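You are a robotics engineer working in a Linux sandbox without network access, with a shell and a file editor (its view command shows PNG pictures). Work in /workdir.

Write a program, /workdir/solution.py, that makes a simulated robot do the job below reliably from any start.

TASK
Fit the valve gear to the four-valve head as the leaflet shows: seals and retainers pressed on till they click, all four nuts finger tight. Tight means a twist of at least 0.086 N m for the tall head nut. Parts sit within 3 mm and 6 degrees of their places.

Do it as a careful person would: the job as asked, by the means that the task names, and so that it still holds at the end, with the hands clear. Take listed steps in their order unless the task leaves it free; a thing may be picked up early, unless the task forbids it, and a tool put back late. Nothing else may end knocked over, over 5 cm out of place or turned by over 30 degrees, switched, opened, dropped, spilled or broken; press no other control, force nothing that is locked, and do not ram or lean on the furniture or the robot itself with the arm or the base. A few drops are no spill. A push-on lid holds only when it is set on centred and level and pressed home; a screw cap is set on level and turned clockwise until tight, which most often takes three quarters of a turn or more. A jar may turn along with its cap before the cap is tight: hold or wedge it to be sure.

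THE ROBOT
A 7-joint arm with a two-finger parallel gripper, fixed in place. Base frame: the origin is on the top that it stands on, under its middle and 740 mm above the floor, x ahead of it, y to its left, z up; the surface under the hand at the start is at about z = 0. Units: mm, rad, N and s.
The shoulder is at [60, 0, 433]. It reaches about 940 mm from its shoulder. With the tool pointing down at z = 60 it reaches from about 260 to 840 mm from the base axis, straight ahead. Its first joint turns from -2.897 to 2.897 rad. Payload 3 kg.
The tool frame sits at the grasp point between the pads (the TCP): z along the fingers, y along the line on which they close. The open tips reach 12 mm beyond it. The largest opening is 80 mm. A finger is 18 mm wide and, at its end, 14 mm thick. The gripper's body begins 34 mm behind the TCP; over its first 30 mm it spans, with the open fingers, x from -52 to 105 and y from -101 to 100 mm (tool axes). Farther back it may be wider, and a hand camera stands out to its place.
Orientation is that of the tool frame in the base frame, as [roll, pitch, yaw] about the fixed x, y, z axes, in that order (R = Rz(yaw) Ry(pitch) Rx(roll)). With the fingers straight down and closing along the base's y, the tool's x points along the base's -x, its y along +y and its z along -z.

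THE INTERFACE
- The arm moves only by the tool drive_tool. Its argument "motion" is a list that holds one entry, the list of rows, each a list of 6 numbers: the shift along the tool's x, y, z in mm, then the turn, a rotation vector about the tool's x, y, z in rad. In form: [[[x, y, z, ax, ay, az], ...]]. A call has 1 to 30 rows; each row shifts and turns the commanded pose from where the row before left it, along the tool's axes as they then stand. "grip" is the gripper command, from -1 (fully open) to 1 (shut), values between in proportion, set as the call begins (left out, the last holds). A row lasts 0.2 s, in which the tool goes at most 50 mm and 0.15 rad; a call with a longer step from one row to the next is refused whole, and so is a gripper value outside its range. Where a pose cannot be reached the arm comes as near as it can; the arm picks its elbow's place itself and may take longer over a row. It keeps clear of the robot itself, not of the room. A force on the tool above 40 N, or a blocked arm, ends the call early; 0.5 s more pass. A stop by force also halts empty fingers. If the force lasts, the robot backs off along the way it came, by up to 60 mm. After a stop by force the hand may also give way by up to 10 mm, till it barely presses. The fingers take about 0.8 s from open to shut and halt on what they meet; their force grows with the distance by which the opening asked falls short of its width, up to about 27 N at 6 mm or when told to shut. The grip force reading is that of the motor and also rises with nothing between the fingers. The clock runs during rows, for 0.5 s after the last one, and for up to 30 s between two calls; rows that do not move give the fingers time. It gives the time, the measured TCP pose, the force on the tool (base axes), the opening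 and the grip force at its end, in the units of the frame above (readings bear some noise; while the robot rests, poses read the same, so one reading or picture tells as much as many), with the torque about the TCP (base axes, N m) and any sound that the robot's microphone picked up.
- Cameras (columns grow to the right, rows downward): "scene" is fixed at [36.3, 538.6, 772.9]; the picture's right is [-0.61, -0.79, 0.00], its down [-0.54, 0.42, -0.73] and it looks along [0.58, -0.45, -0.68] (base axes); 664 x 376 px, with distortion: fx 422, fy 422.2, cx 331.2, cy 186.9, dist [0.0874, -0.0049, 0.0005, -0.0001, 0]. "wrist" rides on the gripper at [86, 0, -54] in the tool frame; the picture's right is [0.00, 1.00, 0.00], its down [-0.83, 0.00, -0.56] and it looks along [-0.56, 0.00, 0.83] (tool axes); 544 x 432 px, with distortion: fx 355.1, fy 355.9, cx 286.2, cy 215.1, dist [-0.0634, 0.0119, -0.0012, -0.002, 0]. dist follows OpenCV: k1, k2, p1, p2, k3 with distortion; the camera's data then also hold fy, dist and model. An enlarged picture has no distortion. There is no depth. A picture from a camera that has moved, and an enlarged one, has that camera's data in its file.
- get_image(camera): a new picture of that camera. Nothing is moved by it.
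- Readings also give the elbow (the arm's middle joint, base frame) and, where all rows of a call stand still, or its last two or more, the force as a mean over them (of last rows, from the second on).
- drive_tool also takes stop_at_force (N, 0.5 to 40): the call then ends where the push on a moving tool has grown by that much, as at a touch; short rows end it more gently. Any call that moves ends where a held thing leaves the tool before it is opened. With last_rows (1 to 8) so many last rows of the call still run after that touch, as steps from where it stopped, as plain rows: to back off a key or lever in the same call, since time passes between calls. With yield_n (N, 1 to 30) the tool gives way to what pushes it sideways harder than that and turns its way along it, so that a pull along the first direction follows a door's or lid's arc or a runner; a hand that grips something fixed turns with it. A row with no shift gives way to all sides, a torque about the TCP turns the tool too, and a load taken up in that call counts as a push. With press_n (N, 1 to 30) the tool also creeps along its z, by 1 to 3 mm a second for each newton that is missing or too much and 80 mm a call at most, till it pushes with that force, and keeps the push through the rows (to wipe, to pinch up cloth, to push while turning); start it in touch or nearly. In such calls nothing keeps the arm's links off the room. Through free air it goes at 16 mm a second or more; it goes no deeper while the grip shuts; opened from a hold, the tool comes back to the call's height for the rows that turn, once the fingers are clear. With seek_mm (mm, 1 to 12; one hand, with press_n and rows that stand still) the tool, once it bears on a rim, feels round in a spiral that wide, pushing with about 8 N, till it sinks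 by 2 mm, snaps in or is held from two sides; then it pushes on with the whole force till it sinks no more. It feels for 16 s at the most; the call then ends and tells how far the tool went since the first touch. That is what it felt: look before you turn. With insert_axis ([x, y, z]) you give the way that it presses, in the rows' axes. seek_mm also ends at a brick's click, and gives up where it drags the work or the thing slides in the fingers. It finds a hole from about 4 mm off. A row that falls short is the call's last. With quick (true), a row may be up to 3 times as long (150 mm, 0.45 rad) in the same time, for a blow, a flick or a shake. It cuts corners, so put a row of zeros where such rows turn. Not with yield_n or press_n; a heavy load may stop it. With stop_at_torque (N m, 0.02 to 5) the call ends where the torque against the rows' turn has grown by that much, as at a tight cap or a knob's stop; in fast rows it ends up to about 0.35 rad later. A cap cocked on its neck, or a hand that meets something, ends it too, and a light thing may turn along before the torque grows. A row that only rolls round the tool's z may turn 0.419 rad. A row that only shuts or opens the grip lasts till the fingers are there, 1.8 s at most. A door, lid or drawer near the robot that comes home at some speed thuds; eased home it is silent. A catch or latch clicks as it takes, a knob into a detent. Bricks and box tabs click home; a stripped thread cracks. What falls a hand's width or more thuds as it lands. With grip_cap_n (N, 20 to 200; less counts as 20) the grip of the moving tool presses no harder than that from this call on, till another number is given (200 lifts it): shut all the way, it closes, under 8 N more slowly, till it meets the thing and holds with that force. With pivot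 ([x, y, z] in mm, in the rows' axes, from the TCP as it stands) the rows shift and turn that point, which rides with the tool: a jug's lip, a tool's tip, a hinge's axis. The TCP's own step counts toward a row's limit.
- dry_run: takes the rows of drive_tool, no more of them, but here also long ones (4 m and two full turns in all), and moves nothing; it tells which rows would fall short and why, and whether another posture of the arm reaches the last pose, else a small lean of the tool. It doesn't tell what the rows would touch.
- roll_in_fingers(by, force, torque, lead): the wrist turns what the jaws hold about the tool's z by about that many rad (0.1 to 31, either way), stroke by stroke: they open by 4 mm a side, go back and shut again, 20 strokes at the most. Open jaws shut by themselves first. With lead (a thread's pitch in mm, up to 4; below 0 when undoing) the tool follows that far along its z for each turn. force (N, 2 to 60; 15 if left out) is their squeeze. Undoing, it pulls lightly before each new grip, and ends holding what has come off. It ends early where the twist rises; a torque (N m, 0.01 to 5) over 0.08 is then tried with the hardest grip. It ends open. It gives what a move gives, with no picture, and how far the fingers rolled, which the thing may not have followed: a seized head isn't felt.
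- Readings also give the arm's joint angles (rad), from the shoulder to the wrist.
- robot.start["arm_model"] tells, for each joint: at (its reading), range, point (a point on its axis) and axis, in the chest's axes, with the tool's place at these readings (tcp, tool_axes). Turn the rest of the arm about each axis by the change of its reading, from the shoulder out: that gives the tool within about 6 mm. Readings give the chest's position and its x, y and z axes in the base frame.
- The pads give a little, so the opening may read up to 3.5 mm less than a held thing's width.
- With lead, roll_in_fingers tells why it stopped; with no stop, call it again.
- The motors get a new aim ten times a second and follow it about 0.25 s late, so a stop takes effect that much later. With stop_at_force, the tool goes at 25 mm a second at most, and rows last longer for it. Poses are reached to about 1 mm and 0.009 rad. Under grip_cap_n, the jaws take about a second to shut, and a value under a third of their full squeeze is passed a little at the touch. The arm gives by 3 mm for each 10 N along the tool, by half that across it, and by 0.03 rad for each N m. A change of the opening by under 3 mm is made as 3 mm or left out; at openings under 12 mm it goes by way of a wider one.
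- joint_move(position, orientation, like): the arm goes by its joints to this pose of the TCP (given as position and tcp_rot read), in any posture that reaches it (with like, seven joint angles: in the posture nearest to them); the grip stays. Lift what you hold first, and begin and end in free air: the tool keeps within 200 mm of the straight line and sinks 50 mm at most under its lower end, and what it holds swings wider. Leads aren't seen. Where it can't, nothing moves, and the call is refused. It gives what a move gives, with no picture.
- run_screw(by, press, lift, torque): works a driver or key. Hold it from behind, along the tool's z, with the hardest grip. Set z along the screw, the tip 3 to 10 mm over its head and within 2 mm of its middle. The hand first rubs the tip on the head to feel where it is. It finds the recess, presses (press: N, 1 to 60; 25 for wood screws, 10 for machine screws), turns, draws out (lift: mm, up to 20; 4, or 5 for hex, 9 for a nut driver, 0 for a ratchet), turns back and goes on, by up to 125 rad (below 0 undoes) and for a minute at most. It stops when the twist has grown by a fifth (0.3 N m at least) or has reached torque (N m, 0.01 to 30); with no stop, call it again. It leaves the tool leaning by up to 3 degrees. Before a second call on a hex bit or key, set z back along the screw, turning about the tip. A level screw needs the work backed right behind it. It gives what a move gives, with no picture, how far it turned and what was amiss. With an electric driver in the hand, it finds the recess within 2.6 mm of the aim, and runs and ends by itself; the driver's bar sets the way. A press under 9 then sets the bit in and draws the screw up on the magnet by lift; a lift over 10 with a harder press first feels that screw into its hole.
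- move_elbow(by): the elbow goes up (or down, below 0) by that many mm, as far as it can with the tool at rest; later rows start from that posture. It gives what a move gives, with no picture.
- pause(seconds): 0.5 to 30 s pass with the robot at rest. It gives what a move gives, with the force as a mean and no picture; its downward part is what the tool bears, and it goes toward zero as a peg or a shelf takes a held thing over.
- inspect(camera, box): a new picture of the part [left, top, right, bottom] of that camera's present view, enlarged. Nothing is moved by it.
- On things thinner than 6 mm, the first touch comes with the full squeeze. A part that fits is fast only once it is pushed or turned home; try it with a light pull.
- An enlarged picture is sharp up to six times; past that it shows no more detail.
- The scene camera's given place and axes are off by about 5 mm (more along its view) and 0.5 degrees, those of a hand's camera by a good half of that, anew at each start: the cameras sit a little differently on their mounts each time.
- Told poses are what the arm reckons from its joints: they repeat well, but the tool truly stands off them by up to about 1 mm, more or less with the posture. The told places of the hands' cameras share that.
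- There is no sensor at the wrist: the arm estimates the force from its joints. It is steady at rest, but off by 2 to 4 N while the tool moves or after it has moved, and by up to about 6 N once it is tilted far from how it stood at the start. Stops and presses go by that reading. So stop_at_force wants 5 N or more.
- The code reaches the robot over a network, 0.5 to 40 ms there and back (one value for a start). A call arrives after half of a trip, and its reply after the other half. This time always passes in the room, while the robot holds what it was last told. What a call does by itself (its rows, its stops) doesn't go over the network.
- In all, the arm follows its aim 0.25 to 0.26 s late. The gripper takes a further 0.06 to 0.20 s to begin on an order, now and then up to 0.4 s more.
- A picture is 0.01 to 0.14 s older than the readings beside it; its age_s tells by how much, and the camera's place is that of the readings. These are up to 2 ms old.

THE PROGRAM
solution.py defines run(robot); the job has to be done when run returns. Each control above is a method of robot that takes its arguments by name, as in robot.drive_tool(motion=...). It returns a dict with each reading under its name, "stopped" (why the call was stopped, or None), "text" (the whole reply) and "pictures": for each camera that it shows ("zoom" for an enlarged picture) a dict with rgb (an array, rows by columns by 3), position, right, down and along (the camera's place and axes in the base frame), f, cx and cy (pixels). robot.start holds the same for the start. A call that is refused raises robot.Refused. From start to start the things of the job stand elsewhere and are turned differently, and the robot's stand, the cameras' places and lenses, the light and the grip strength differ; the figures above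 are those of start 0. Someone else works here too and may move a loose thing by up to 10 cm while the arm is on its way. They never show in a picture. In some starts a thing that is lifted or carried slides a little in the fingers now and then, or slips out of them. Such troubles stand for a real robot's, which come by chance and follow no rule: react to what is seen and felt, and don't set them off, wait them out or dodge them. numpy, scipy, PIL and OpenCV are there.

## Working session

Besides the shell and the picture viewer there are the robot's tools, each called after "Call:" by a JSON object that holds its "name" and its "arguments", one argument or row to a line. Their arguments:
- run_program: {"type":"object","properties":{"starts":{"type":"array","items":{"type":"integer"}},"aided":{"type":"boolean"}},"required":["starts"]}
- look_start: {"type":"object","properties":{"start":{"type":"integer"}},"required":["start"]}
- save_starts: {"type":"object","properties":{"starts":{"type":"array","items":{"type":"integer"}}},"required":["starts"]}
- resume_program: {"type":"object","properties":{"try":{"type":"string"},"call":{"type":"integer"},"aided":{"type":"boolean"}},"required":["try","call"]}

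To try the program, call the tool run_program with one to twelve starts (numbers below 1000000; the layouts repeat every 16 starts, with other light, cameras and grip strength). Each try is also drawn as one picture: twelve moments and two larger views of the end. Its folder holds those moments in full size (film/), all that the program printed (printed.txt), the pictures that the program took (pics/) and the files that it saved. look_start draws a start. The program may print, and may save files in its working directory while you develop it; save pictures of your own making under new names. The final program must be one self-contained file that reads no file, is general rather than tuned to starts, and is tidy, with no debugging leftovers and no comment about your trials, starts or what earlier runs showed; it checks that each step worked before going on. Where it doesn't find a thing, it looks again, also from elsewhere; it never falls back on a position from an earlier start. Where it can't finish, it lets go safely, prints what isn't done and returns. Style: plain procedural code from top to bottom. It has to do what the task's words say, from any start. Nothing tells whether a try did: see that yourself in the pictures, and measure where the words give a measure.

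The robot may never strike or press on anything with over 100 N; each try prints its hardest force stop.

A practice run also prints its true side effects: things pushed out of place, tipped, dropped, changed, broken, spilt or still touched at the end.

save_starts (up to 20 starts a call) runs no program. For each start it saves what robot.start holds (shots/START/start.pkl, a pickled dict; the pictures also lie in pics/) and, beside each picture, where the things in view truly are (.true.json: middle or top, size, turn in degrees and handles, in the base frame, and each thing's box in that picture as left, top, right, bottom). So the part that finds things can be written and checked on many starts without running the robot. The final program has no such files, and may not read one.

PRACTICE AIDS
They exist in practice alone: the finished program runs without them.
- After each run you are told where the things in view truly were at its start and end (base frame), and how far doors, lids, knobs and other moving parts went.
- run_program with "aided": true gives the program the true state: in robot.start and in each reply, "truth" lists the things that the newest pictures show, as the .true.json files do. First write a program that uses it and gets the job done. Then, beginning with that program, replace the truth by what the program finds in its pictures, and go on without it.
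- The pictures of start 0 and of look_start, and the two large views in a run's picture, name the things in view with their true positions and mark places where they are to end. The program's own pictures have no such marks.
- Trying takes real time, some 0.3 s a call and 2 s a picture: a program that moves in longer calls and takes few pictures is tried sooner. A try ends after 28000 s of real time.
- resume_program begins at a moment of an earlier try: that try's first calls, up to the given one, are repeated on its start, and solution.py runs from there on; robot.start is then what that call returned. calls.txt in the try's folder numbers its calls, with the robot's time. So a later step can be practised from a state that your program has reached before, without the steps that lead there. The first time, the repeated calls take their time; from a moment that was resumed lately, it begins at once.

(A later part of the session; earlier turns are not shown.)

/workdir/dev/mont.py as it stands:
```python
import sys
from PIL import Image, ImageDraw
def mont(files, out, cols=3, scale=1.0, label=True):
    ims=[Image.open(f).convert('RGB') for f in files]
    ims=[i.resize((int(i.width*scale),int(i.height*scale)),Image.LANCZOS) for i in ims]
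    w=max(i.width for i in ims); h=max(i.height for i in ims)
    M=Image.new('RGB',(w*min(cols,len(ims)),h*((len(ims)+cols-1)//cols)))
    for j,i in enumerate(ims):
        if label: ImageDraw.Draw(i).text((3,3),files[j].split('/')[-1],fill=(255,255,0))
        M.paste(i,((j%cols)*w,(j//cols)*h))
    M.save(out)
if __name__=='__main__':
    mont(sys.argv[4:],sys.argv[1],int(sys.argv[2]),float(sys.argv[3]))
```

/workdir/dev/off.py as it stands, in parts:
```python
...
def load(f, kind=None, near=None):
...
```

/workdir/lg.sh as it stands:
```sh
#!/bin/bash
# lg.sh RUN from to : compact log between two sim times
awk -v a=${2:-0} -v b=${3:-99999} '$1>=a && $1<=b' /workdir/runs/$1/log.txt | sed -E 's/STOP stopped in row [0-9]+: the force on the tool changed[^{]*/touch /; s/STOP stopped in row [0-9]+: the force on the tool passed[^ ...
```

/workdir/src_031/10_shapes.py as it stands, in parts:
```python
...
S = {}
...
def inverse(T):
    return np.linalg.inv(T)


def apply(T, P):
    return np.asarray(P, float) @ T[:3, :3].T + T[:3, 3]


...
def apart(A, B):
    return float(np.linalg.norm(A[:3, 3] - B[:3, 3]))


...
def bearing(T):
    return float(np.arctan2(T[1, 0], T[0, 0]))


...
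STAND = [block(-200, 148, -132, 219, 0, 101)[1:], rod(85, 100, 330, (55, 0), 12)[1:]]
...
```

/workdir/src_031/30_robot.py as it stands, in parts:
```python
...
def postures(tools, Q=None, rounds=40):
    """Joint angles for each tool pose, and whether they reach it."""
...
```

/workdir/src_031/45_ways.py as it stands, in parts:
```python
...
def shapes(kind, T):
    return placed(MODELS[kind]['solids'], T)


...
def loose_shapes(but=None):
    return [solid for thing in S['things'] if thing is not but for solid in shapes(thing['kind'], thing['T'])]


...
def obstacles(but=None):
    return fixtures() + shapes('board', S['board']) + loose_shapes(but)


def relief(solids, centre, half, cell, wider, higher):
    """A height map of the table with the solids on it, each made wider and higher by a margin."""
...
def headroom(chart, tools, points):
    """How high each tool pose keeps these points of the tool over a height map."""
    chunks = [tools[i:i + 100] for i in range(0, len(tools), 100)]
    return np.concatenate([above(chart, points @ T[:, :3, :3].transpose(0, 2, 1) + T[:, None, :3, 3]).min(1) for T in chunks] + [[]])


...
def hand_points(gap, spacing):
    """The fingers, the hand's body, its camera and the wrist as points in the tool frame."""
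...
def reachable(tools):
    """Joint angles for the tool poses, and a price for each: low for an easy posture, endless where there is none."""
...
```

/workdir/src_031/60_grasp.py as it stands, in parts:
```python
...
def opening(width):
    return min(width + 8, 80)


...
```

```bash
cd /workdir && cat src/60_grasp.py
```

```text
# ---------------------------------------------------------------- taking parts and setting them down

# For fitting: the height of the finger tips over the part's origin, the width there, and the headings in the part's frame.
# The camshaft is held between its gear and the flange next to it, so that the fingers stay clear of the valves.
ROUND = range(0, 360, 10)
GRIPS = dict(seal=(-3.5, 13, ROUND), spring=(3, 23, ROUND), retainer=(2.2, 13, ROUND), dowel=(3, 12, ROUND),
             nut=(-2, 13, range(0, 360, 60)), camshaft=(11.7, 26.8, (0, 180)), carrier=(30.5, 17.1, (90, 270)))
TILTS = np.radians([-32, -25, -20, -15, -10, -5, 0, 5, 10, 15, 20, 25, 30, 35, 40, 45, 50])


def clasp(point, heading, tilt, x, z):
    """The tool in a part's frame, holding it so that this point of it is at x, z between the pads."""
    return facing(point, np.radians(heading), np.radians(tilt)) @ shift(-x, 0, -z)


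def fitting_grips(kind, rolls=range(-24, 25, 6)):
    """The grips by which a part goes into its seat. A grip is the tool's pose in the part's frame, a width and a price."""
    tips, width, headings = GRIPS[kind]
    if kind == 'camshaft':
        return [(clasp((0, -45.6, 0), h, t, 0, 12 + tips), width, 0) for h in headings for t in rolls]
    return [(clasp((0, 0, tips), h, 0, 0, 12), width, 0) for h in headings]


def turning_grips(kind, T):
    """Square grips by which a part can be moved to a better place or turned over."""
    if kind == 'camshaft':
        return [(H, width, 4) for H, width, _ in fitting_grips(kind, range(0, 360, 5))]
    if kind == 'carrier':
        return [(clasp((0, 0, 34), h, t, 0, z), *((17.1, 4) if h % 180 else (55.4, 4.5)))
                for h in (0, 90, 180, 270) for t in range(-50, 51, 10) for z in (7, 9)]
    half, radius = SMALL[kind]
    up, out = T[2, :3], []
    F = spin('z', np.arctan2(up[1], up[0]) if np.hypot(*up[:2]) > 0.05 else 0) @ shift(z=-1.25 * (kind == 'retainer'))
    across, endwise = (F, 2 * radius + 1.5 * (kind == 'nut'), range(0, 360, 15)), (F @ spin('x', np.pi / 2), 2 * half, (0, 180))
    offsets = [(shift(-x, 0, -z), 4 + 0.01 * x ** 2 + 0.05 * z) for x in (-4, -2, 0, 2, 4) for z in (5, 7, 9)]
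    for E, width, headings in (across, endwise):
        for H in (E @ clasp((0, 0, 0), h, t, 0, 0) for h in headings for t in range(0, 360, 5)):
            if up @ H[:3, 2] < -0.62 and abs(up @ H[:3, 1]) < 0.45:
                out += [(H @ offset, width, price) for offset, price in offsets]
    return out


def freeing_grips(kind, T):
    """Grips from any side and with less room to spare, for a part that has to be got out of a tight place."""
    if kind not in SMALL:
        centre, rolls, width = ((0, 0, 0), np.radians(range(0, 360, 10)), 26) if kind == 'camshaft' else ((0, 0, 34), [0], 14)
        return [(spin('y', a) @ clasp(centre, h, t, 0, z), width, 7)
                for a in rolls for h in (90, 270) for t in range(-50, 51, 5) for z in (4, 7, 10)]
    ends, out = [np.split(corners, 2) for _, corners in MODELS[kind]['solids']], []
    points = np.concatenate([np.linspace(a, b, int(abs(b - a)[0, 2] / 1.3) + 2).reshape(-1, 3) for a, b in ends])
    offsets = np.array([(x, 0, z) for x in range(-9, 10, 3) for z in (6, 8, *range(10, 18))])
    for tool in (facing(T[:3, 3], h, t) for h in np.radians(range(0, 360, 10)) for t in np.radians(range(-50, 51, 10))):
        for H in (inverse(T) @ tool @ spin('x', lean) for lean in (-0.4, -0.2, 0, 0.2, 0.4)):
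            x, y, z = np.moveaxis(points @ H[:3, :3] + offsets[:, None], 2, 0)
            depth = np.minimum(np.minimum(8.77 - abs(x), 12 - z), (17.8 - abs(x) - z) * 0.71)  # inside the pads' outline
            sides = np.where(depth > -0.7, [y, -y], -99)
            extent = sides.max(2)
            touching = sides > extent[..., None] - 0.5
            hold = (touching * depth).max(2).min(0)
            contacts = (touching * (x + 1j * z)).sum(2) / touching.sum(2)
            width, centre = extent.sum(0), (extent[0] - extent[1]) / 2
            price = 6 + 6 / np.maximum(hold, 0.1) + 0.2 * abs(contacts[0] - contacts[1]) + 0.3 * abs(width - 2 * min(SMALL[kind]))
            out += [(H @ pose((0, centre[i], 0) - offsets[i]), round(width[i]) - 3, price[i])
                    for i in np.flatnonzero((hold > 0.8) & (width > 10))]
    return out


def opening(width):
    return min(width + 8, 80)


def rate(thing, grips, price):
    """The price of each grip, with what it takes to reach it and how near it comes to other things."""
    T, (tools, widths, own_price) = thing['T'], map(np.array, zip(*grips))
    tools = T @ tools
    price = np.where(tools[:, 2, 2] < -0.62, price + own_price + 6 * tools[:, 2, 1] ** 2, np.inf)
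    for failed in thing['failed']:
        price += 3.0 * (np.sum(tools[:, :3, :3] * failed[:3, :3], (1, 2)) > 2.9)
    others, own = obstacles(thing), relief(shapes(thing['kind'], T), T[:3, 3], 260, 1, 0.3, 0)[0]
    for margin, spacing, fine in ((0, 30, np.inf), (0, 2.5, np.inf), (0.7, 2.5, 3), (2, 2.5, 2), (4, 2.5, 0.8), (7, 2.5, 0.3)):
        heights, corner, cell = relief(others, T[:3, 3], 260, 1, margin, min(margin + 0.3, 1.0))
        chart = np.maximum(heights, own), corner, cell
        for width in set(widths[np.isfinite(price)]):
            i = np.flatnonzero(np.isfinite(price) & (widths == width))
            price[i[headroom(chart, tools[i], hand_points(opening(width), spacing)) <= 0]] += fine
        i = np.flatnonzero(np.isfinite(price))
        if spacing == 30 and len(i):
            _, first, same = np.unique(tools[i, :3, :3].reshape(-1, 9).round(2), axis=0, return_index=True, return_inverse=True)
            reach, over = (reachable(shift(z=z) @ tools[i[first]])[1] for z in (0, 45))
            price[i] += (reach + 0.3 * np.minimum(over, 5))[same.ravel()]
        elif len(i):
            price[price > price.min() + min(fine, 6) + 0.1] = np.inf
    return price


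def outcomes(kind, grips):
    """For each grip the best way to set the part down: how much remains to be done then, and the tool's tilt."""
    G = inverse(np.array([grip[0] for grip in grips]))
    corners, hand, left = corners_of(kind)[::3], hand_points(30, 30), []
    for tilt in TILTS:
        up = facing((0, 0, 0), 0, tilt)[2]
        row = up @ G
        drop = (row[:, :3] @ corners.T).min(1) + row[:, 3] - (hand @ up[:3]).min() + 1
        lean = np.degrees(np.arccos(np.clip(row[:, 2], -1, 1)))
        if kind in ('spring', 'dowel'):
            lean = np.minimum(lean, 180 - lean)
        if kind == 'camshaft':
            todo = lean / 40 + (row[:, 1] / 0.1) ** 2
        else:
            rests = ((0, 35, 0), (129, 12, 4), (180, 15, 7)) if kind == 'retainer' else ((0, 14, 0), (90, 12, 4), (180, 14, 7))
            todo = np.min([more + ((lean - at) / within) ** 2 for at, within, more in rests], 0)
        left.append(todo + (np.maximum(drop, 0) / 2.5) ** 2 + 0.3 * tilt ** 2)
    return np.min(left, 0), TILTS[np.argmin(left, 0)]


def approach(kind, seat, G):
    """Of the turns of a held part in its seat that leave room for the fingers, the easiest: its price and the part's pose."""
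    turns = (0,) if kind == 'camshaft' else (0, np.pi)
    if kind in SMALL:
        heading = dict(dowel=15, nut=78 if seat[0, 3] * seat[1, 3] > 0 else -18).get(kind, 90)
        turns = np.radians((heading, heading + 180)) - np.arctan2(-G[0, 1], -G[0, 0])
    seats = np.array([seat @ spin('z', a) for a in turns])
    tools = S['head'] @ seats @ inverse(G)
    price = reachable(shift(z=30) @ tools)[1] + (kind == 'nut') * np.minimum(reachable(tools @ spin('z', 1.1))[1], 99)
    return price.min(), seats[price.argmin()]


def plan(thing, seat):
    """How to take a part: straight to its seat if it can be, else to a free place where it will stand better."""
    kind, T = thing['kind'], thing['T']
    if kind in ('spring', 'dowel') and T[2, 2] < 0:
        T = thing['T'] = T @ spin('x', np.pi)
    way = dict(price=np.inf)
    if seat is not None:
        grips, price = fitting_grips(kind), 0.0
        if kind == 'camshaft':
            price = np.array([approach(kind, seat, inverse(H))[0] + 3 * (1 + H[2, 2]) for H, _, _ in grips])
        price = rate(thing, grips, price)
        H, width, _ = grips[price.argmin()]
        way = dict(price=price.min(), H=H, width=width, direct=True, tilt=0.0)
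    for source, worth_trying in ((turning_grips, 4), (freeing_grips, 11)):
        if way['price'] > worth_trying:
            grips = source(kind, T)
            left, tilts = outcomes(kind, grips)
            price = rate(thing, grips, left)
            H, width, _ = grips[price.argmin()]
            if price.min() < way['price']:
                way = dict(price=price.min(), H=H, width=width, direct=False, tilt=tilts[price.argmin()])
    return way if np.isfinite(way['price']) else None


def closeup(thing, radius):
    kind = thing['kind']
    span = 2 * radius + (30 if kind == 'spring' else 20 if kind in SMALL else 115)
    return screened(photo(middle(kind, thing['T']), span), thing)


def examine(thing):
    """Look closely at a part, from a second side if need be. If it isn't there, it is forgotten and counts as lost."""
    kind, T, radius = thing['kind'], thing['T'], 25 if thing['tries'] else 14
    unlike, by = (0, 0, -1), 0.15
    for _ in range(2):
        if view(middle(kind, T), 170 if kind in SMALL else 240, unlike=unlike, by=by):
            pic = closeup(thing, radius)
            worth, share, seen = identify(kind, T[:3, 3], [pic], radius, [T])
            save('ex_%s_%d' % (kind, share * 100), pic, [(MODELS[kind], seen)]); log('  examine', kind, round(worth), round(share, 2), seen[:3, 3], (seen - T)[:3, 3], round(np.degrees(angle(seen[:3, 2], (0, 0, 1)))))  #D
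            if share > SURE[kind]:
                thing.update(T=seen, pic=pic, share=max(share, thing['share']))
                return True
            unlike = pic['T'][:3, 2]
        by = 0.6
    refute(thing)
    return False


def refute(thing):
    forget(thing)
    S['refuted'].append((thing['kind'], thing['T']))
    S['lost'] = thing['kind'], thing['T'][:3, 3]


def alike(kind, T, near):
    """Of the poses that look the same as T, the nearest to the given one."""
    count = dict(camshaft=1, carrier=2, nut=6).get(kind, 360)
    flips = [np.eye(4)] + [spin('x', np.pi)] * (kind in ('spring', 'dowel'))
    turns = twist(np.outer(np.arange(count) * 2 * np.pi / count, (0, 0, 1)))
    options = np.concatenate([(T @ F)[:3, :3] @ turns for F in flips])
    return pose(T[:3, 3], options[np.sum(options * near[:3, :3], (1, 2)).argmax()])


def aim_at(thing, seat):
    """Plan a grip and check the part's place from just above it. The plan comes back, or None."""
    kind = thing['kind']
    for _ in range(3):
        way = plan(thing, seat)
        thing['blocked'] = way is None
        if way is None:
            log('  BLOCKED')  #D
            return None
        log('  plan', round(way['price'], 2), 'width', way['width'], 'tool z', (thing['T'] @ way['H'])[:3, 2], 'G', inverse(way['H'])[:3, 3], 'direct' if way['direct'] else 'set %d' % np.degrees(way['tilt']))  #D
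        tool = thing['T'] @ way['H']
        if not travel(shift(z=28) @ tool, opening(way['width'])):
            break
        pics = [closeup(thing, 10), thing['pic']]
        T = refined(kind, identify(kind, thing['T'][:3, 3], pics, 6, [thing['T']])[2], pics[:1])
        share = support(kind, T, pics[:1])
        save('hov_%s_%d' % (kind, share * 100), pics[0], [(MODELS[kind], T)]); log('  hover', round(share, 2), T[:3, 3] - thing['T'][:3, 3], round(np.degrees(angle(T[:3, 2], (0, 0, 1)))))  #D
        if share < SURE[kind] - 0.08:
            break
        thing['T'] = alike(kind, T, thing['T'])
        if apart(thing['T'] @ way['H'], tool) < 2 and askew(thing['T'] @ way['H'], tool) < 0.06:
            return way
    log('  AIM FAILED')  #D
    thing['failed'].append(tool)
    return None


def take(thing, seat):
    """Pick a part up. False if it isn't in the hand afterwards."""
    thing['blocked'] = False
    way = examine(thing) and aim_at(thing, seat)
    if not way:
        return False
    kind, goal, width = thing['kind'], thing['T'] @ way['H'], way['width']
    drive(shift(z=20) @ goal)
    settle(goal, step=5, stop_at_force=10)
    G, squeeze = inverse(way['H']), 5 if kind == 'seal' else 0
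    G[[0, 2], 3] = (inverse(S['tool']) @ thing['T'])[[0, 2], 3]
    log('  miss', vec(inverse(goal) @ S['tool']))  #D
    if apart(S['tool'], goal) < 2.5:
        jaws(squeeze)
        log('  gap', S['gap'], 'of', width); S['lifted'] = S['t']  #D
        if max(squeeze + 2, (width - 7) * way['direct']) < S['gap'] < width + 6:
            S['held'] = {**thing, **way, 'G': G, 'empty': squeeze + 1.5}
            if rise(goal[2, 3] + 14, 4, stop_at_force=18) or not S['held']:
                forget(thing)
                return S['held'] is not None
        let_go(opening(width))
    log('  TAKE FAILED')  #D
    thing['failed'].append(goal)
    rise(goal[2, 3] + 35)
    return False


def free_place(held):
    """A tool pose that sets the held part down on a clear part of the board, where it is easy to take again."""
    kind, G, head, here = held['kind'], held['G'], S['head'][:2, 3], S['tool'][:2, 3]
    big, upright = kind not in SMALL, facing((0, 0, 0), 0, held['tilt'])
    corners = np.concatenate([corners for _, corners in shapes(kind, G)])
    height = -min(apply(upright, corners)[:, 2].min(), apply(upright, hand_points(30, 30))[:, 2].min() - 1)
    places = np.array([(x, y, BOARD_TOP) for x in range(-300, 301, 15) for y in range(-110, 96, 15)], float)
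    edge = np.minimum(349 - np.abs(places[:, 0]), 139 - np.abs(places[:, 1] + 10))
    places = apply(S['board'], places)
    heights, corner, cell = relief(obstacles(), head, 420, 3, 1, 0)
    room = cv2.distanceTransform((heights < BOARD_TOP + 2).astype(np.uint8), cv2.DIST_L2, 5) * cell
    room = -above((room, corner, cell), places * (1, 1, 0))
    price = np.maximum((100 if big else 65) - np.minimum(room, edge + 15), 0) / 12
    price += (np.maximum(np.abs(np.hypot(places[:, 0] - 60, places[:, 1]) - 480) - 90, 0) / 70) ** 2
    price += (np.linalg.norm(places[:, :2] - here, axis=1) + np.linalg.norm(places[:, :2] - head, axis=1)) / 400
    price += 2.0 * ((places[:, :2] - head) @ (here - head) < -1500)
    price += [sum(1.5 * (np.linalg.norm(p - q) < 50) for q in S['used']) for p in places]
    chosen = []
    for i in np.argsort(price):
        if room[i] > (66 if big else 24) and edge[i] > (60 if big else 20) and len(chosen) < 20:
            chosen += [i] * all(np.linalg.norm(places[i] - places[j]) > 25 for j in chosen)
    if not chosen:
        return None
    turns = [spin('z', a) @ upright for a in np.radians(np.arange(0, 360, 15))]
    tools = np.array([pose(places[i] + (*-(R @ G)[:2, 3], height)) @ R for i in chosen for R in turns])
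    Q, ease = reachable(tools)
    price = np.repeat(price[chosen], len(turns)) + ease + 0.2 * np.abs(Q - S['joints']).max(1)
    chart, hand = relief(obstacles(), head, 600, 2, 6, 0.5), hand_points(opening(held['width']), 5)
    price[headroom(chart, tools, hand) < 0] = np.inf
    again = []
    for T in tools @ G:
        axis = np.arctan2(T[1, 2], T[0, 2])
        if big:
            again.append([shift(z=35) @ pose(T[:3, 3]) @ spin('z', bearing(T)) @ H for H, _, _ in fitting_grips(kind, (0,))])
        else:
            tilts = (0.85, -0.55) if abs(T[2, 2]) < 0.8 else (0, 0)
            again.append([facing(T[:3, 3] + (0, 0, 15), axis + k * np.pi, tilt) for k, tilt in enumerate(tilts)])
    again = np.reshape(again, (-1, 4, 4))
    price += np.minimum(reachable(again)[1] + 3 * (headroom(chart, again, hand) < 0), 4).reshape(-1, 2).min(1)
    return tools[price.argmin()] if np.isfinite(price.min()) else None


def let_go(gap):
    S['held'] = None
    jaws(gap)


def set_down():
    """Put the held part on a free place and let go of it. The part comes back as a loose thing, or None if it was lost."""
    held = S['held']
    for _ in range(3):
        goal = free_place(held)
        log('  place', goal is not None and vec(inverse(S['head']) @ goal @ held['G']))  #D
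        if goal is not None and travel(shift(z=15) @ goal) or not S['held']:
            break
        S['used'].append((S['tool'] if goal is None else goal @ held['G'])[:3, 3])
    else:
        goal = None
    if not S['held']:
        return None
    if goal is None:
        drive(pose((*S['aim'][:2, 3], 15), S['aim'][:3, :3]), step=3, stop_at_force=8)
    else:
        drive(shift(z=9) @ goal)
        drive(shift(z=-1) @ goal, step=2.5, stop_at_force=8)
    thing, S['lost'] = add(held['kind'], S['tool'] @ held['G'], tries=held['tries'] + 1), None
    S['used'].append(thing['T'][:3, 3])
    let_go(opening(held['width']))
    rise(S['aim'][2, 3] + 35, 10)
    return thing
```

```bash
cd /workdir && cat src/70_fit.py exp/dbg.py dev/ed.py dev/off.py dev/t_inf.py
```

```text
# ---------------------------------------------------------------- fitting parts to the head

SEATS = ([(kind, shift(*at, z)) for kind, z in (('seal', 82.2), ('spring', 83.3), ('retainer', 104)) for at in STEMS]
         + [('camshaft', shift(z=BEARING_TOP))] + [('dowel', shift(*at, 92)) for at in STUDS[:2]]
         + [('carrier', shift(z=BEARING_TOP))] + [('nut', shift(*at, 120)) for at in STUDS])
# The heights over its seat of a part just before it meets the head, and of the part where the fingers let go of it.
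ENTRY = dict(seal=(36, 0.5), spring=(46, 0), retainer=(14, 0.7), camshaft=(24, 0), dowel=(39, 11.3), carrier=(34.5, 0),
             nut=(11, 7.9))
# For a push with the finger tips: their gap, the height of the part's top over its origin, and how far the arm may give.
PUSH = dict(seal=(7, 6, 19), spring=(15, 17, 0), retainer=(8, 6, 19), dowel=(9, 8.2, 13), carrier=(8, 40, 10))
RELEASE = dict(seal=20, spring=30, retainer=20, camshaft=34, dowel=15.5, carrier=24, nut=19)  # openings that fit in the head
CLICKS = ('seal', 'retainer')
FLAT = np.pi / 3


def locate_head():
    """Bring the head's pose up to date from where the camera is; it has some play on its board."""
    pic = photo(apply(S['head'], (0, 0, 85)), 190)
    pic['screens'] += fitted_shapes()
    if S['held']:
        pic['screens'] += shapes(S['held']['kind'], pic['tool'] @ S['held']['G'])
    for radius, turns in ((4, (0,)), (30, (-0.08, -0.04, 0, 0.04, 0.08))):
        guesses = [pose((*S['head'][:2, 3], HEAD_LIFT)) @ spin('z', bearing(S['head']) + a) for a in turns]
        _, share, T = search(MODELS['head'], guesses, [pic], radius, [1.5, 1, 0.6, 0.4, 0.3, 0.3], keep=2,
                             freedom=(3, 3, 0.01, 1e-5, 1e-5, 0.01))
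        log('  head', round(share, 2), vec(inverse(S['head']) @ T)[[0, 1, 5]]); save('head_%d' % (share * 100), pic, [(MODELS['head'], T)])  #D
        if share > 0.55:
            S['head'] = T
            if apart(T, S['board']) > 4 or askew(T, S['board']) > 0.04:
                S['board'] = shift(z=-HEAD_LIFT) @ T
            return True
    return False


def steady():
    """Look at how the part sits in the fingers. False if it has slid or can't be made out."""
    held = S['held']
    kind, G, M = held['kind'], held['G'], MODELS[held['kind']]
    pic = photo(middle(kind, S['tool'] @ G), 50 if kind in SMALL else 135)
    tool, squash, fits = pic['tool'], np.diag([1, 0.73 if kind == 'seal' else 1, 1, 1]), []
    for z in (0, -2.5, 2.5, 5):
        T = fit(M, tool @ shift(z=z) @ squash @ G, [pic], [1.5] + FINE, (0.7, 0.5, 0.7, 0.02, 0.08, 0.02), tool[:3, :3])
        fits.append((np.divide(*agreement(M, T, [pic])) - 0.05 * (z != 0), inverse(tool) @ T))
    share, seen = max(fits, key=lambda c: c[0])
    save('in_%s_%d' % (kind, share * 100), pic, [(M, tool @ seen)])  #D
    seen = pose(seen[:3, 3], twist(rotvec((inverse(squash) @ seen)[:3, :3])))
    log('  inhand', round(share, 2), (seen - G)[:3, 3], np.degrees(rotvec(seen[:3, :3] @ G[:3, :3].T)))  #D
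    if share < SURE[kind] - 0.05:
        return False
    held['G'] = seen
    if apart(seen, G) > (1.5 if kind in SMALL else 3) or angle(seen[:3, 2], G[:3, 2]) > 0.09:
        return False
    if kind in SMALL:
        held['G'] = pose(seen[:3, 3], G[:3, :3])
    return True


def lower(goal, force, beyond=2.5):
    """Go straight down to a tool pose, feeling round for the way in where it sticks. How high the tool ends over it."""
    held = S['held']
    for radius in (1.0, 1.8, 0):
        drive(shift(z=-beyond) @ goal, step=3, stop_at_force=force)
        left = S['tool'][2, 3] - goal[2, 3]
        log('  lower', round(left, 1), 'F', round(S['force'], 1), 'miss', (S['tool'] - goal)[:2, 3])  #D
        if left < 1.7 or not radius or S['held'] is not held:
            return left
        here = shift(z=left - 3) @ goal
        drive(*[shift(x, y) @ here for x, y in circle(radius, n=8)], here)


def push_home(kind, seat):
    """Push on a part's top with the finger tips, till it clicks if it should. False if it isn't felt in its seat."""
    gap, top, hardest = PUSH[kind]
    heading = np.arctan2(-S['aim'][0, 1], S['aim'][1, 1])
    goal = facing(apply(S['head'] @ seat, (np.sign(seat[0, 3]) * 2.0 * (kind == 'dowel'), 0, top + 12)), heading)
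    for start in (6, ENTRY[kind][0]):
        if start > 6:
            jaws(RELEASE[kind])
        settle(shift(z=start) @ goal, step=10, stop_at_force=10)
        jaws(gap)
        left = lower(goal, 9, 7)
        for give in range(7, hardest + 1, 3):
            if not -3 < left < 4 or not drive(shift(z=-give) @ goal, step=3):
                break
            left = S['tool'][2, 3] - goal[2, 3]
            log('  press', give, round(left, 1), 'F', round(S['force'], 1))  #D
            if S['clicked'] if kind in CLICKS else left < 0.9:
                break
        if S['clicked'] if kind in CLICKS else -3 < left < 1.7:
            return True
    return -3 < left < 0.6


def seen_in_seat(kind, seat, heights=(0,), turns=(0,)):
    """The pose in which a part shows at its seat, in the seat's frame, or None."""
    M, T = MODELS[kind], S['head'] @ seat
    pic = screened(photo(middle(kind, T) + (0, 0, np.mean(heights)), 45 if kind in SMALL else 140))
    freedom = (0.4, 0.4, 2, 0.005, 0.005, 0.2) if kind in SMALL else (1, 1, 3, 0.05, 0.05, 0.02)
    fits = [fit(M, T @ shift(z=z) @ spin('z', a), [pic], FINE, freedom, T[:3, :3]) for z in heights for a in turns]
    share, seen = max(((np.divide(*agreement(M, U, [pic])), U) for U in fits), key=lambda c: c[0])
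    if kind == 'camshaft':
        _, share, seen = rolled(seen, [pic])
    log('  seen', round(share, 2), vec(inverse(T) @ seen)); save('seen_%s_%d' % (kind, share * 100), pic, [(M, seen)])  #D
    return inverse(T) @ seen if share > SURE[kind] else None


def nut_height(seat):
    seen = seen_in_seat('nut', seat, np.arange(0, 9, 1.3), np.radians((0, 15, 30, 45)))
    return None if seen is None else seen[2, 3]


def screw_down(seat):
    """Run the nut down its stud a flat at a time, in the sector that the carrier leaves to the fingers, and tighten it."""
    start, lowest = S['aim'], apply(S['head'], (0, 0, 134.5))[2]
    drive(start @ spin('z', FLAT), turn=0.2)
    let_go(RELEASE['nut'])
    drive(start, turn=0.36)
    strokes, before = 8, 99
    for _ in range(8):
        for _ in range(strokes):
            start = shift(z=-min(0.25, start[2, 3] - lowest)) @ start
            drive(S['aim'], start @ spin('z', FLAT), turn=0.36, gap=0)
            gripped = S['gap'] > 10
            if not gripped or S['force'] > 12: log('    stroke', S['gap'], round(S['force'], 1))  #D
            drive(S['aim'], start, turn=0.36, gap=RELEASE['nut'])
            if not gripped:
                return False
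        height = nut_height(seat)
        if height is None or height < 1.5 or height > before - 0.2:
            break
        strokes, before = int(np.clip((height - 0.8) / 0.3, 1, 12)), height
    tight = 0
    for _ in range(50):
        reply = note(S['robot'].roll_in_fingers(by=1.04, force=15, torque=0.15, lead=1.5))
        log('    roll', round(S['tool'][2, 3], 1), S['gap'], reply['fingers rolled'], reply['strokes'], reply['stopped'])  #D
        S['aim'] = S['tool']
        if S['gap'] < 10:
            return False
        drive(start, turn=0.36)
        tight = tight + 1 if reply['stopped'] and 'twist' in reply['stopped'] else 0
        if tight == 2:
            height = nut_height(seat)
            return height is None or height < 1.5
    return False


def insert(seat):
    """Bring the held part into its seat and check that it is there. False if it is still in the hand, or lost."""
    held = S['held']
    kind, lenient, (entry, release) = held['kind'], held['tries'] > 5, ENTRY[held['kind']]
    turned = approach(kind, seat, held['G'])[1]
    if not (steady() or lenient) or not travel(shift(z=entry + 20) @ S['head'] @ turned @ inverse(held['G'])):
        return False
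    if not locate_head() or not (steady() or lenient):
        return False
    goal, S['clicked'] = S['head'] @ turned @ inverse(held['G']), False
    settle(shift(z=entry) @ goal)
    if S['held']:
        left = lower(shift(z=release) @ goal, 22 if kind == 'seal' else 10, 0 if kind == 'dowel' else 2.5)
        if S['held'] and left > (2.5 if kind in ('nut', 'camshaft', 'carrier') else 5):
            rise(goal[2, 3] + entry + 15, 5)
            return False
    if kind == 'nut':
        if not S['held']:
            jaws(RELEASE[kind])
            drive(shift(z=release) @ goal, step=3, stop_at_force=8)
        done = screw_down(seat)
        jaws(RELEASE[kind])
    else:
        if S['held']:
            drive(shift(z=S['tool'][2, 3] - goal[2, 3]) @ goal)
        let_go(RELEASE[kind])
        done = kind in PUSH and (S['clicked'] and kind in CLICKS or push_home(kind, seat))
    rise(goal[2, 3] + entry + 20, 10)
    if kind == 'camshaft':
        seen = seen_in_seat(kind, seat, (0, 4))
        done = seen is not None and np.linalg.norm(seen[:3, 3]) < 2 and askew(seen, np.eye(4)) < 0.08
    S['lost'] = None
    if not done: log('  INSERT FAILED')  #D
    if not done and kind in SMALL:
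        S['lost'] = kind, (S['head'] @ seat)[:3, 3]
    elif not done:
        add(kind, S['head'] @ seat, tries=held['tries'] + 1)
    return done


def make_room(thing):
    """Move a part out of the way that keeps the hand from this one."""
    log('MAKE ROOM')  #D
    others = sorted((t for t in S['things'] if t is not thing), key=lambda t: apart(t['T'], thing['T']))
    others = [t for t in others[:4] if apart(t['T'], thing['T']) < 150]
    for other in list(others):
        forget(other)
        helps = plan(thing, None)
        S['things'].append(other)
        if helps:
            others.insert(0, other)
            break
    if any(take(other, None) for other in others):
        set_down()


def fit_part(kind, seat):
    """Fetch a part of this kind, stand it the right way up if need be, and fit it."""
    thing = None
    for _ in range(25):
        if S['lost']:
            lost, S['lost'] = S['lost'], None
            seek(*lost)
        if not loose(kind):
            seek(kind)
        if not loose(kind):
            return False
        thing = thing or min(loose(kind), key=lambda t: t['tries'] - t['share'] + apart(t['T'], S['head']) / 1000
                             - 3 * (ground(t['T'][:3, 3]) > PLATE_TOP))
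        if take(thing, seat):
            if S['held']['direct'] and insert(seat):
                S['fitted'].append((kind, seat))
                return True
            thing = set_down() if S['held'] else None
            continue
        thing['tries'] += 1
        if len(thing['failed']) > 4:
            refute(thing)
        elif thing['blocked'] and all(other['blocked'] for other in loose(kind)):
            make_room(thing)
        thing = None
    return False


def assemble():
    """Do the job. Why it can't be finished comes back, or None."""
    if not find_bench():
        return 'the head and its leaflet were not found'
    survey(COUNT)
    log('missing', {k: missing(k) for k in COUNT if missing(k)}); dump('survey')  #D
    for kind, seat in SEATS:
        log('=====', kind, seat[:3, 3])  #D
        if not fit_part(kind, seat):
            return f'a {kind} could not be ' + ('fitted' if loose(kind) else 'found')
        dump('s%02d' % (len(S['fitted']) - 1))  #D


def run(robot):
    begin(robot)
    try:
        trouble = assemble()
    except robot.Refused as refusal:
        trouble = f'the robot refused a call ({refusal})'
    if S['held']:
        set_down()
    rise(S['aim'][2, 3] + 60)
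    jaws(80)
    left = [kind for kind, _ in SEATS[len(S['fitted']):]]
    if left:
        print(f'Stopped because {trouble}. Not fitted:', ', '.join(f'{left.count(k)} x {k}' for k in COUNT if k in left))
    else:
        print('The valve gear is fitted and all four nuts are tight.')


import pickle, time
np.set_printoptions(precision=2, suppress=True, linewidth=170)
def vec(T): return np.r_[T[:3,3], np.degrees(rotvec(T[:3,:3]))]
def log(*a):
    with open('log.txt', 'a') as f: print('%6.1f' % S.get('t', 0), *a, file=f)
def brief(r, tag=''):
    log(tag, 'p', np.array(r['position']), 'F', np.array(r['force']), 'gap', r['finger_gap'], 'STOP %s' % r['stopped'][:110] if r['stopped'] else '',
          {k: v for k, v in r.items() if not k.startswith('stopped') and k not in ('t','position','force','wrist_torque','finger_gap','gripper_force','pictures','text','truth','arm_model','tcp_rot','joint angles','elbow','chest position','chest axes','stops so far','mean force',"joints allow a turn about the tool's z of")} or '')
    return r
def drawn(pic, items=()):
    im = pic['rgb'].copy()
    for M, T in items:
        for u, v in outline(M, T, pic)[1][::2]:
            cv2.circle(im, (int(u*16), int(v*16)), 12, (255,0,255), -1, cv2.LINE_AA, 4)
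    return im
def save(name, pic, items=()):
    S['n'] = S.get('n', 0) + 1; name = 'd%04d_%03d_%s' % (S['t'], S['n'], name)
    cv2.imwrite(name + '.jpg', drawn(pic, items)[..., ::-1])
    small = {k: v for k, v in pic.items() if k in ('f', 'c', 'T', 'tool')}
    small.update(jpg=cv2.imencode('.jpg', pic['rgb'], [cv2.IMWRITE_JPEG_QUALITY, 95])[1], gap=S['gap'], state={k: S.get(k) for k in ('head', 'board', 'leaflet', 'fitted', 'camera', 'wood')},
                 things=[(t['kind'], t['T']) for t in S['things']], held=S['held'] and (S['held']['kind'], S['held']['G']))
    pickle.dump((small, [T for M, T in items]), open(name + '.pkl', 'wb'))
def dump(name='state'):
    D = {k: v for k, v in S.items() if k not in ('robot', 'maps')}
    D['things'] = [{k: v for k, v in t.items() if k != 'pic'} for t in S['things']]
    D['lens'] = {**S['lens'], 'rgb': np.broadcast_to(np.uint8(0), (1, 1, 3)), 'shape': S['lens']['rgb'].shape}
    pickle.dump(D, open(name + '.pkl', 'wb')); log('cpu', round(time.process_time()))
def restore(robot, path):
    S.update(pickle.load(open(path, 'rb'))); S['robot'] = robot; S['lens']['rgb'] = np.zeros(S['lens']['shape'], np.uint8)
    if robot: note({'stopped': None, **robot.start})
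def sub(p, old, new, count=1):
    p = '/workdir/src/' + p; s = open(p).read()
    assert old in s, (p, old)
    open(p, 'w').write(s.replace(old, new, count))
def between(p, a, b, new):
    p = '/workdir/src/' + p; s = open(p).read()
    i = s.index(a); j = s.index(b, i) if b else len(s)
    open(p, 'w').write(s[:i] + new + s[j:])
"""offline helpers: load saved debug pictures into the program's state"""
import sys, glob, pickle, os, re
sys.path.insert(0, '/workdir')
import numpy as np, cv2
import solution as P
from solution import *
P.log = lambda *a: None
P.save = lambda *a, **k: None
TRUTH = pickle.load(open('/workdir/data/truth.pkl', 'rb'))
NAMES = {'valve spring':'spring','camshaft':'camshaft','hollow dowel':'dowel','rocker carrier':'carrier','stem seal':'seal','spring retainer':'retainer','tall head nut':'nut'}
_cur = [None]
def state(run, name='survey'):
    restore(None, '/workdir/runs/%s/%s.pkl' % (run, name)); _cur[0] = run
def load(f, kind=None, near=None):
    run = f.split('/')[-2]
    if _cur[0] != run: state(run)
    d, poses = pickle.load(open(f, 'rb'))
    S.update({k: v for k, v in d['state'].items() if v is not None}); S['gap'] = d['gap']; S['tool'] = d['tool']
    S['things'] = [dict(kind=k, T=T, share=1, tries=0) for k, T in d['things']]
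    S['held'] = d['held'] and dict(kind=d['held'][0], G=d['held'][1])
    pic = dict(rgb=cv2.imdecode(d['jpg'], 1), f=d['f'], c=d['c'], T=d['T'], tool=d['tool'], screens=placed(hand_solids(d['gap']), d['tool']))
    return pic, poses
def nearest(kind, p, within=30):
    c = [t for t in S['things'] if t['kind'] == kind and np.linalg.norm(t['T'][:3, 3] - p) < within]
    return min(c, key=lambda t: np.linalg.norm(t['T'][:3, 3] - p)) if c else None
def truth(f, kind, p):
    s = int(re.search(r'start(\d+)', f).group(1)) % 16
    c = [t for t in TRUTH[s] if NAMES.get(t['name']) == kind]
    return min(c, key=lambda t: np.linalg.norm(np.array(t['centre']) - p)) if c else None
def sheet(ims, cols=4, scale=0.7, out='/tmp/m.png'):
    ims = [cv2.resize(i, None, fx=scale, fy=scale, interpolation=cv2.INTER_AREA) for i in ims]
    h, w = max(i.shape[0] for i in ims), max(i.shape[1] for i in ims)
    M = np.zeros((h * ((len(ims) + cols - 1) // cols), w * min(cols, len(ims)), 3), np.uint8)
    for j, i in enumerate(ims): M[j // cols * h:j // cols * h + i.shape[0], j % cols * w:j % cols * w + i.shape[1]] = i
    cv2.imwrite(out, M[..., ::-1])
def label(im, text):
    im = im.copy(); cv2.putText(im, text, (4, 20), 0, 0.6, (255, 255, 0), 2); return im
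from off import *
import sys
s = int(sys.argv[1]); near = np.array([float(a) for a in sys.argv[2:4]])
run = '028_start%d' % s if s < 4 else '029_start%d' % s
state(run, 'survey' if s < 4 else 'examined')
for t in S['things']: t['failed'] = []
t = min(S['things'], key=lambda t: np.linalg.norm(t['T'][:2,3]-near))
print(t['kind'], t['T'][:3,3], t['T'][:3,2], apply(inverse(S['board']), t['T'][:3,3]), 'board bearing', np.degrees(bearing(S['board'])))
order = list(COUNT)
S['things'] = [o for o in S['things'] if order.index(o['kind']) >= order.index(t['kind'])]
print([(o['kind'], o['T'][:3,3].round()) for o in S['things'] if o is not t and apart(o['T'], t['T']) < 100])
for src in (turning_grips, freeing_grips):
    grips = src(t['kind'], t['T'])
    tools = t['T'] @ np.array([g[0] for g in grips]); widths = np.array([g[1] for g in grips])
    ok = tools[:,2,2] < -0.62
    heights, corner, cell = relief(obstacles(t), t['T'][:3,3], 260, 1, 0, 0.3)
    own = relief(shapes(t['kind'], t['T']), t['T'][:3,3], 260, 1, 0.3, 0)[0]
    chart = np.maximum(heights, own), corner, cell
    free = np.zeros(len(tools), bool)
    for w in set(widths):
        i = np.flatnonzero(ok & (widths == w))
        h = headroom(chart, tools[i], hand_points(opening(w), 30)); i = i[h > 0]
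        free[i] = headroom(chart, tools[i], hand_points(opening(w), 2.5)) > 0
    i = np.flatnonzero(free)
    print(src.__name__, len(grips), 'down', ok.sum(), 'free', free.sum())
    if len(i):
        Q, okk = postures(tools[i]); pr = reachable(tools[i])[1]
        print(' ik ok', okk.sum(), 'finite', np.isfinite(pr).sum(), 'Q4 max', Q[okk,3].max() if okk.any() else None)
        zs = np.unique(tools[i,:3,2].round(1), axis=0); print(' z dirs', zs[:40].tolist())
print(S['arm']['range'])
grips = freeing_grips(t['kind'], t['T'])
tools = t['T'] @ np.array([g[0] for g in grips]); widths = np.array([g[1] for g in grips])
ok = tools[:,2,2] < -0.62
Rs, first, same = np.unique(tools[:, :3, :3].reshape(-1, 9).round(2), axis=0, return_index=True, return_inverse=True)
reach = reachable(tools[first])[1][same.ravel()]; print('first G', inverse(grips[first[0]][0])[:3,3])
ok &= np.isfinite(reach); print('reachable', ok.sum())
for name, solids in (('all', obstacles(t)), ('board', shapes('board', S['board'])), ('stand', STAND), ('own', [])):
    heights, corner, cell = relief(solids, t['T'][:3,3], 260, 1, 0, 0.3)
    chart = np.maximum(heights, own), corner, cell
    h = np.full(len(tools), -999.)
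    for w in set(widths):
        i = np.flatnonzero(ok & (widths == w)); h[i] = headroom(chart, tools[i], hand_points(opening(w), 2.5))
    for j in np.argsort(-h)[:4]: print(name, round(h[j],2), widths[j], tools[j,:3,2], tools[j,:3,1], inverse(grips[j][0])[:3,3])
```

```bash
cd /workdir && ls runs | tail -14; ls runs/031_start3 | head -5; grep -n "BLOCKED\|MAKE ROOM\|=====\|FAILED\|SLIP\|SEEK" runs/031_start3/log.txt | cut -c1-110 | sed -n 1,70p; cat runs/031_start3/printed.txt | tail -3
```

```text
029_start9
030_start3
031_start0
031_start10
031_start11
031_start13
031_start15
031_start2
031_start3
031_start4
031_start5
031_start7
031_start8
031_start9
calls.txt
d0004_001_bench.jpg
d0004_001_bench.pkl
d0007_002_wide.jpg
d0007_002_wide.pkl
29:  61.2 ===== seal [33.  15.  82.2]
44: 115.8 ===== seal [ 33.  -15.   82.2]
59: 166.4 ===== seal [-33.   15.   82.2]
95: 301.0 ===== seal [-33.  -15.   82.2]
122: 414.5 ===== spring [33.  15.  83.3]
136: 455.7 ===== spring [ 33.  -15.   83.3]
150: 492.9 ===== spring [-33.   15.   83.3]
164: 536.2 ===== spring [-33.  -15.   83.3]
185: 602.2 ===== retainer [ 33.  15. 104.]
204: 646.1 ===== retainer [ 33. -15. 104.]
221: 688.6 ===== retainer [-33.  15. 104.]
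246: 765.3 ===== retainer [-33. -15. 104.]
265: 817.7 ===== camshaft [ 0.  0. 89.]
277: 847.0 ===== dowel [23. 44. 92.]
293: 882.9 ===== dowel [-23. -44.  92.]
295: 886.4   BLOCKED
296: 886.4 MAKE ROOM
305: 922.0   BLOCKED
306: 922.0 MAKE ROOM
308: 930.0   BLOCKED
309: 930.0 MAKE ROOM
311: 937.7   BLOCKED
312: 937.7 MAKE ROOM
314: 945.0   BLOCKED
315: 945.0 MAKE ROOM
317: 952.7   BLOCKED
318: 952.7 MAKE ROOM
320: 959.9   BLOCKED
321: 959.9 MAKE ROOM
323: 967.3   BLOCKED
324: 967.3 MAKE ROOM
326: 975.3   BLOCKED
327: 975.3 MAKE ROOM
329: 983.2   BLOCKED
330: 983.2 MAKE ROOM
332: 990.9   BLOCKED
333: 990.9 MAKE ROOM
335: 998.3   BLOCKED
336: 998.3 MAKE ROOM
338:1006.0   BLOCKED
339:1006.0 MAKE ROOM
341:1012.3   BLOCKED
342:1012.3 MAKE ROOM
344:1018.8   BLOCKED
345:1018.8 MAKE ROOM
347:1026.7   BLOCKED
348:1026.7 MAKE ROOM
350:1034.5   BLOCKED
351:1034.5 MAKE ROOM
353:1041.8   BLOCKED
354:1041.8 MAKE ROOM
356:1049.1   BLOCKED
357:1049.1 MAKE ROOM
359:1056.1   BLOCKED
360:1056.1 MAKE ROOM
362:1063.6   BLOCKED
363:1063.6 MAKE ROOM
365:1070.9   BLOCKED
366:1070.9 MAKE ROOM
368:1078.4   BLOCKED
369:1078.4 MAKE ROOM
371:1085.3   BLOCKED
372:1085.3 MAKE ROOM
374:1093.0   BLOCKED
375:1093.0 MAKE ROOM
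Stopped because a dowel could not be fitted. Not fitted: 1 x dowel, 1 x carrier, 4 x nut
```

View /workdir/start0/pics/000_scene.png

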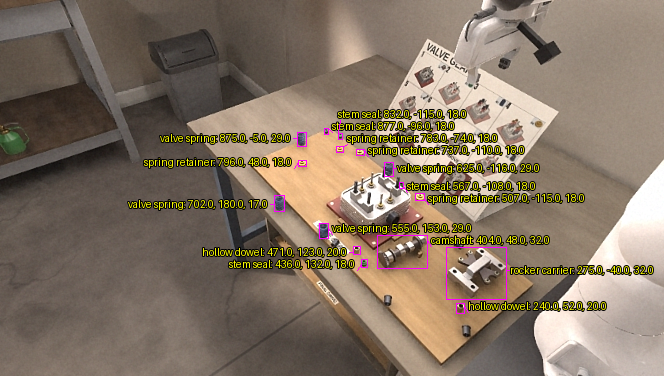

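```bash
cd /workdir && ./lg.sh 031_start3 880 935 200; ls runs/031_start3 | grep -E "^d0(88|89|9[0-3])" | grep jpg; ls runs/031_start3/film | head -20
```

```text
 880.9 press 7 0.2 F 20.0
 882.9 cpu 159
 882.9 ===== dowel [-23. -44. 92.]
 886.4 examine dowel 58 0.92 [170.13 114.12 8. ] [-0.49 0.38 0. ] 0
 886.4 BLOCKED
 886.4 MAKE ROOM
 898.9 examine carrier 369 0.8 [175.57 209.85 12.08] [-0.25 0.29 -0.08] 0
 898.9 plan 4.87 width 55.4 tool z [-0.76 -0. -0.65] G [-26.05 -0. 28.85] set 50
 902.2 hover 0.76 [-0.36 0.41 0.37] 0
 909.1 miss [-0.06 0.41 -0.13 -0.18 0.18 -0.12]
 910.0 gap 55.9 of 55.4
 911.3 place [256.2 -35.58 11.35 -0. 0. 14.96]
 915.5 ! p [191.2 296.4 61.5] F [ 1.7 -1.2 -1. ] gap 55.9 touch 
 922.0 examine dowel 58 0.86 [170.4 114.01 8. ] [ 0.27 -0.11 -0. ] 0
 922.0 BLOCKED
 922.0 MAKE ROOM
 930.0 examine dowel 58 0.86 [170.13 114.12 8. ] [-0.27 0.11 0. ] 0
 930.0 BLOCKED
 930.0 MAKE ROOM
d0886_116_ex_dowel_91.jpg
d0898_117_ex_carrier_80.jpg
d0902_118_hov_carrier_76.jpg
d0922_119_ex_dowel_86.jpg
d0930_120_ex_dowel_85.jpg
d0937_121_ex_dowel_86.jpg
00_0s.png
01_37s.png
02_81s.png
03_119s.png
04_171s.png
05_241s.png
06_379s.png
07_532s.png
08_693s.png
09_818s.png
10_960s.png
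11_1100s.png
```

```bash
cd /workdir && python3 dev/mont.py /tmp/m.png 2 1.0 runs/031_start3/film/10_960s.png runs/031_start3/d0922_119_ex_dowel_86.jpg runs/031_start3/film/00_0s.png runs/031_start3/d0902_118_hov_carrier_76.jpg
cat > dev/t_blk.py <<'E'
from off import *
import sys
f = sys.argv[1]
pic, poses = load(f)
for t in S['things']: t['failed'] = []
t = min(S['things'], key=lambda t: apart(t['T'], poses[0])); t['T'] = poses[0]
print(t['kind'], t['T'][:3,3], t['T'][:3,2], 'board frame', apply(inverse(S['board']), t['T'][:3,3]), 'board bearing', np.degrees(bearing(S['board'])), S['board'][:3,3])
print([(o['kind'], o['T'][:3,3].round()) for o in S['things'] if o is not t])
print(S['arm']['range'])
for src in (turning_grips, freeing_grips):
    grips = src(t['kind'], t['T'])
    tools = t['T'] @ np.array([g[0] for g in grips]); widths = np.array([g[1] for g in grips])
    ok = tools[:,2,2] < -0.62
    Rs, first, same = np.unique(tools[:, :3, :3].reshape(-1, 9).round(2), axis=0, return_index=True, return_inverse=True)
    Q, okk = postures(tools[first]); reach = reachable(tools[first])[1]
    print(src.__name__, len(grips), 'rots', len(first), 'ik', okk.sum(), 'reachable', np.isfinite(reach).sum())
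    ok &= np.isfinite(reach[same.ravel()])
    own = relief(shapes(t['kind'], t['T']), t['T'][:3,3], 260, 1, 0.3, 0)[0]
    for name, solids in (('all', obstacles(t)), ('board', shapes('board', S['board'])), ('stand', STAND), ('loose', loose_shapes(t)), ('own', [])):
        heights, corner, cell = relief(solids, t['T'][:3,3], 260, 1, 0, 0.3)
        chart = np.maximum(heights, own), corner, cell
        h = np.full(len(tools), -999.)
        for w in set(widths):
            i = np.flatnonzero(ok & (widths == w)); h[i] = headroom(chart, tools[i], hand_points(opening(w), 2.5))
        for j in np.argsort(-h)[:2]: print(' ', name, (h > 0).sum(), round(h[j],2), widths[j], tools[j,:3,2], tools[j,:3,1], inverse(grips[j][0])[:3,3])
E
cd dev && time python3 t_blk.py /workdir/runs/031_start3/d0922_119_ex_dowel_86.pkl
```

```text
dowel [170.4  114.01   8.  ] [-0.  0.  1.] board frame [269.78 145.78   8.  ] board bearing 179.99827375773975 [440.18 259.78   0.  ]
[('nut', array([316., 335.,  19.])), ('nut', array([227., 384.,  19.])), ('nut', array([481., 407.,  18.])), ('nut', array([443., 428.,   6.])), ('carrier', array([186., 295.,  23.]))]
[[-2.86  2.86]
 [-1.73  1.73]
 [-2.86  2.86]
 [ 0.1   3.04]
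 [-2.86  2.86]
 [-0.58  3.12]
 [-3.65  2.08]]
turning_grips 7560 rots 504 ik 219 reachable 42
  all 0 -27.94 12.0 [-0.55 -0.15 -0.82] [-0.26  0.97 -0.  ] [2. 0. 9.]
  all 0 -27.94 12.0 [-0.55 -0.15 -0.82] [ 0.26 -0.97  0.  ] [-2. -0.  9.]
  board 0 -7.69 12.0 [-0.71  0.   -0.71] [ 0.  1. -0.] [-4. -0.  9.]
  board 0 -7.69 12.0 [-0.68 -0.18 -0.71] [-0.26  0.97 -0.  ] [-4. -0.  9.]
  stand 50 4.31 12.0 [-0.71  0.   -0.71] [ 0.  1. -0.] [-4. -0.  9.]
  stand 50 4.31 12.0 [-0.68 -0.18 -0.71] [-0.26  0.97 -0.  ] [-4. -0.  9.]
  loose 199 4.31 12.0 [-0.71  0.   -0.71] [ 0.  1. -0.] [-4. -0.  9.]
  loose 199 4.31 12.0 [-0.68 -0.18 -0.71] [-0.26  0.97 -0.  ] [-4. -0.  9.]
  own 224 4.31 12.0 [-0.71  0.   -0.71] [ 0.  1. -0.] [-4. -0.  9.]
  own 224 4.31 12.0 [-0.68 -0.18 -0.71] [-0.26  0.97 -0.  ] [-4. -0.  9.]
freeing_grips 85376 rots 1980 ik 1048 reachable 182
  all 0 -3.25 9 [-0.7  -0.33 -0.63] [-0.32  0.94 -0.13] [-9.   0.8 17. ]
  all 0 -3.88 9 [-0.7  -0.33 -0.63] [-0.32  0.94 -0.13] [-9.    0.77 16.  ]
  board 365 8.94 9 [-0.42 -0.33 -0.85] [-0.8   0.58  0.17] [-9.   -0.96 16.  ]
  board 365 8.81 9 [-0.4  -0.52 -0.75] [-0.88  0.46  0.15] [-9.   -0.94 17.  ]
  stand 751 13.59 9 [-0.63 -0.11 -0.77] [-0.17  0.98 -0.  ] [-9. -0. 17.]
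  stand 751 13.59 9 [-0.64 -0.   -0.77] [0. 1. 0.] [-9. -0. 17.]
  loose 2715 13.63 9 [-0.38 -0.32 -0.87] [ 0.64 -0.77 -0.  ] [ 9.  0. 17.]
  loose 2715 13.63 9 [-0.43 -0.25 -0.87] [ 0.5  -0.87 -0.  ] [ 9.  0. 17.]
  own 3061 13.63 9 [-0.38 -0.32 -0.87] [ 0.64 -0.77 -0.  ] [ 9.  0. 17.]
  own 3061 13.63 9 [-0.43 -0.25 -0.87] [ 0.5  -0.87 -0.  ] [ 9.  0. 17.]
real	0m10.594s
user	0m9.429s
sys	0m0.916s
```

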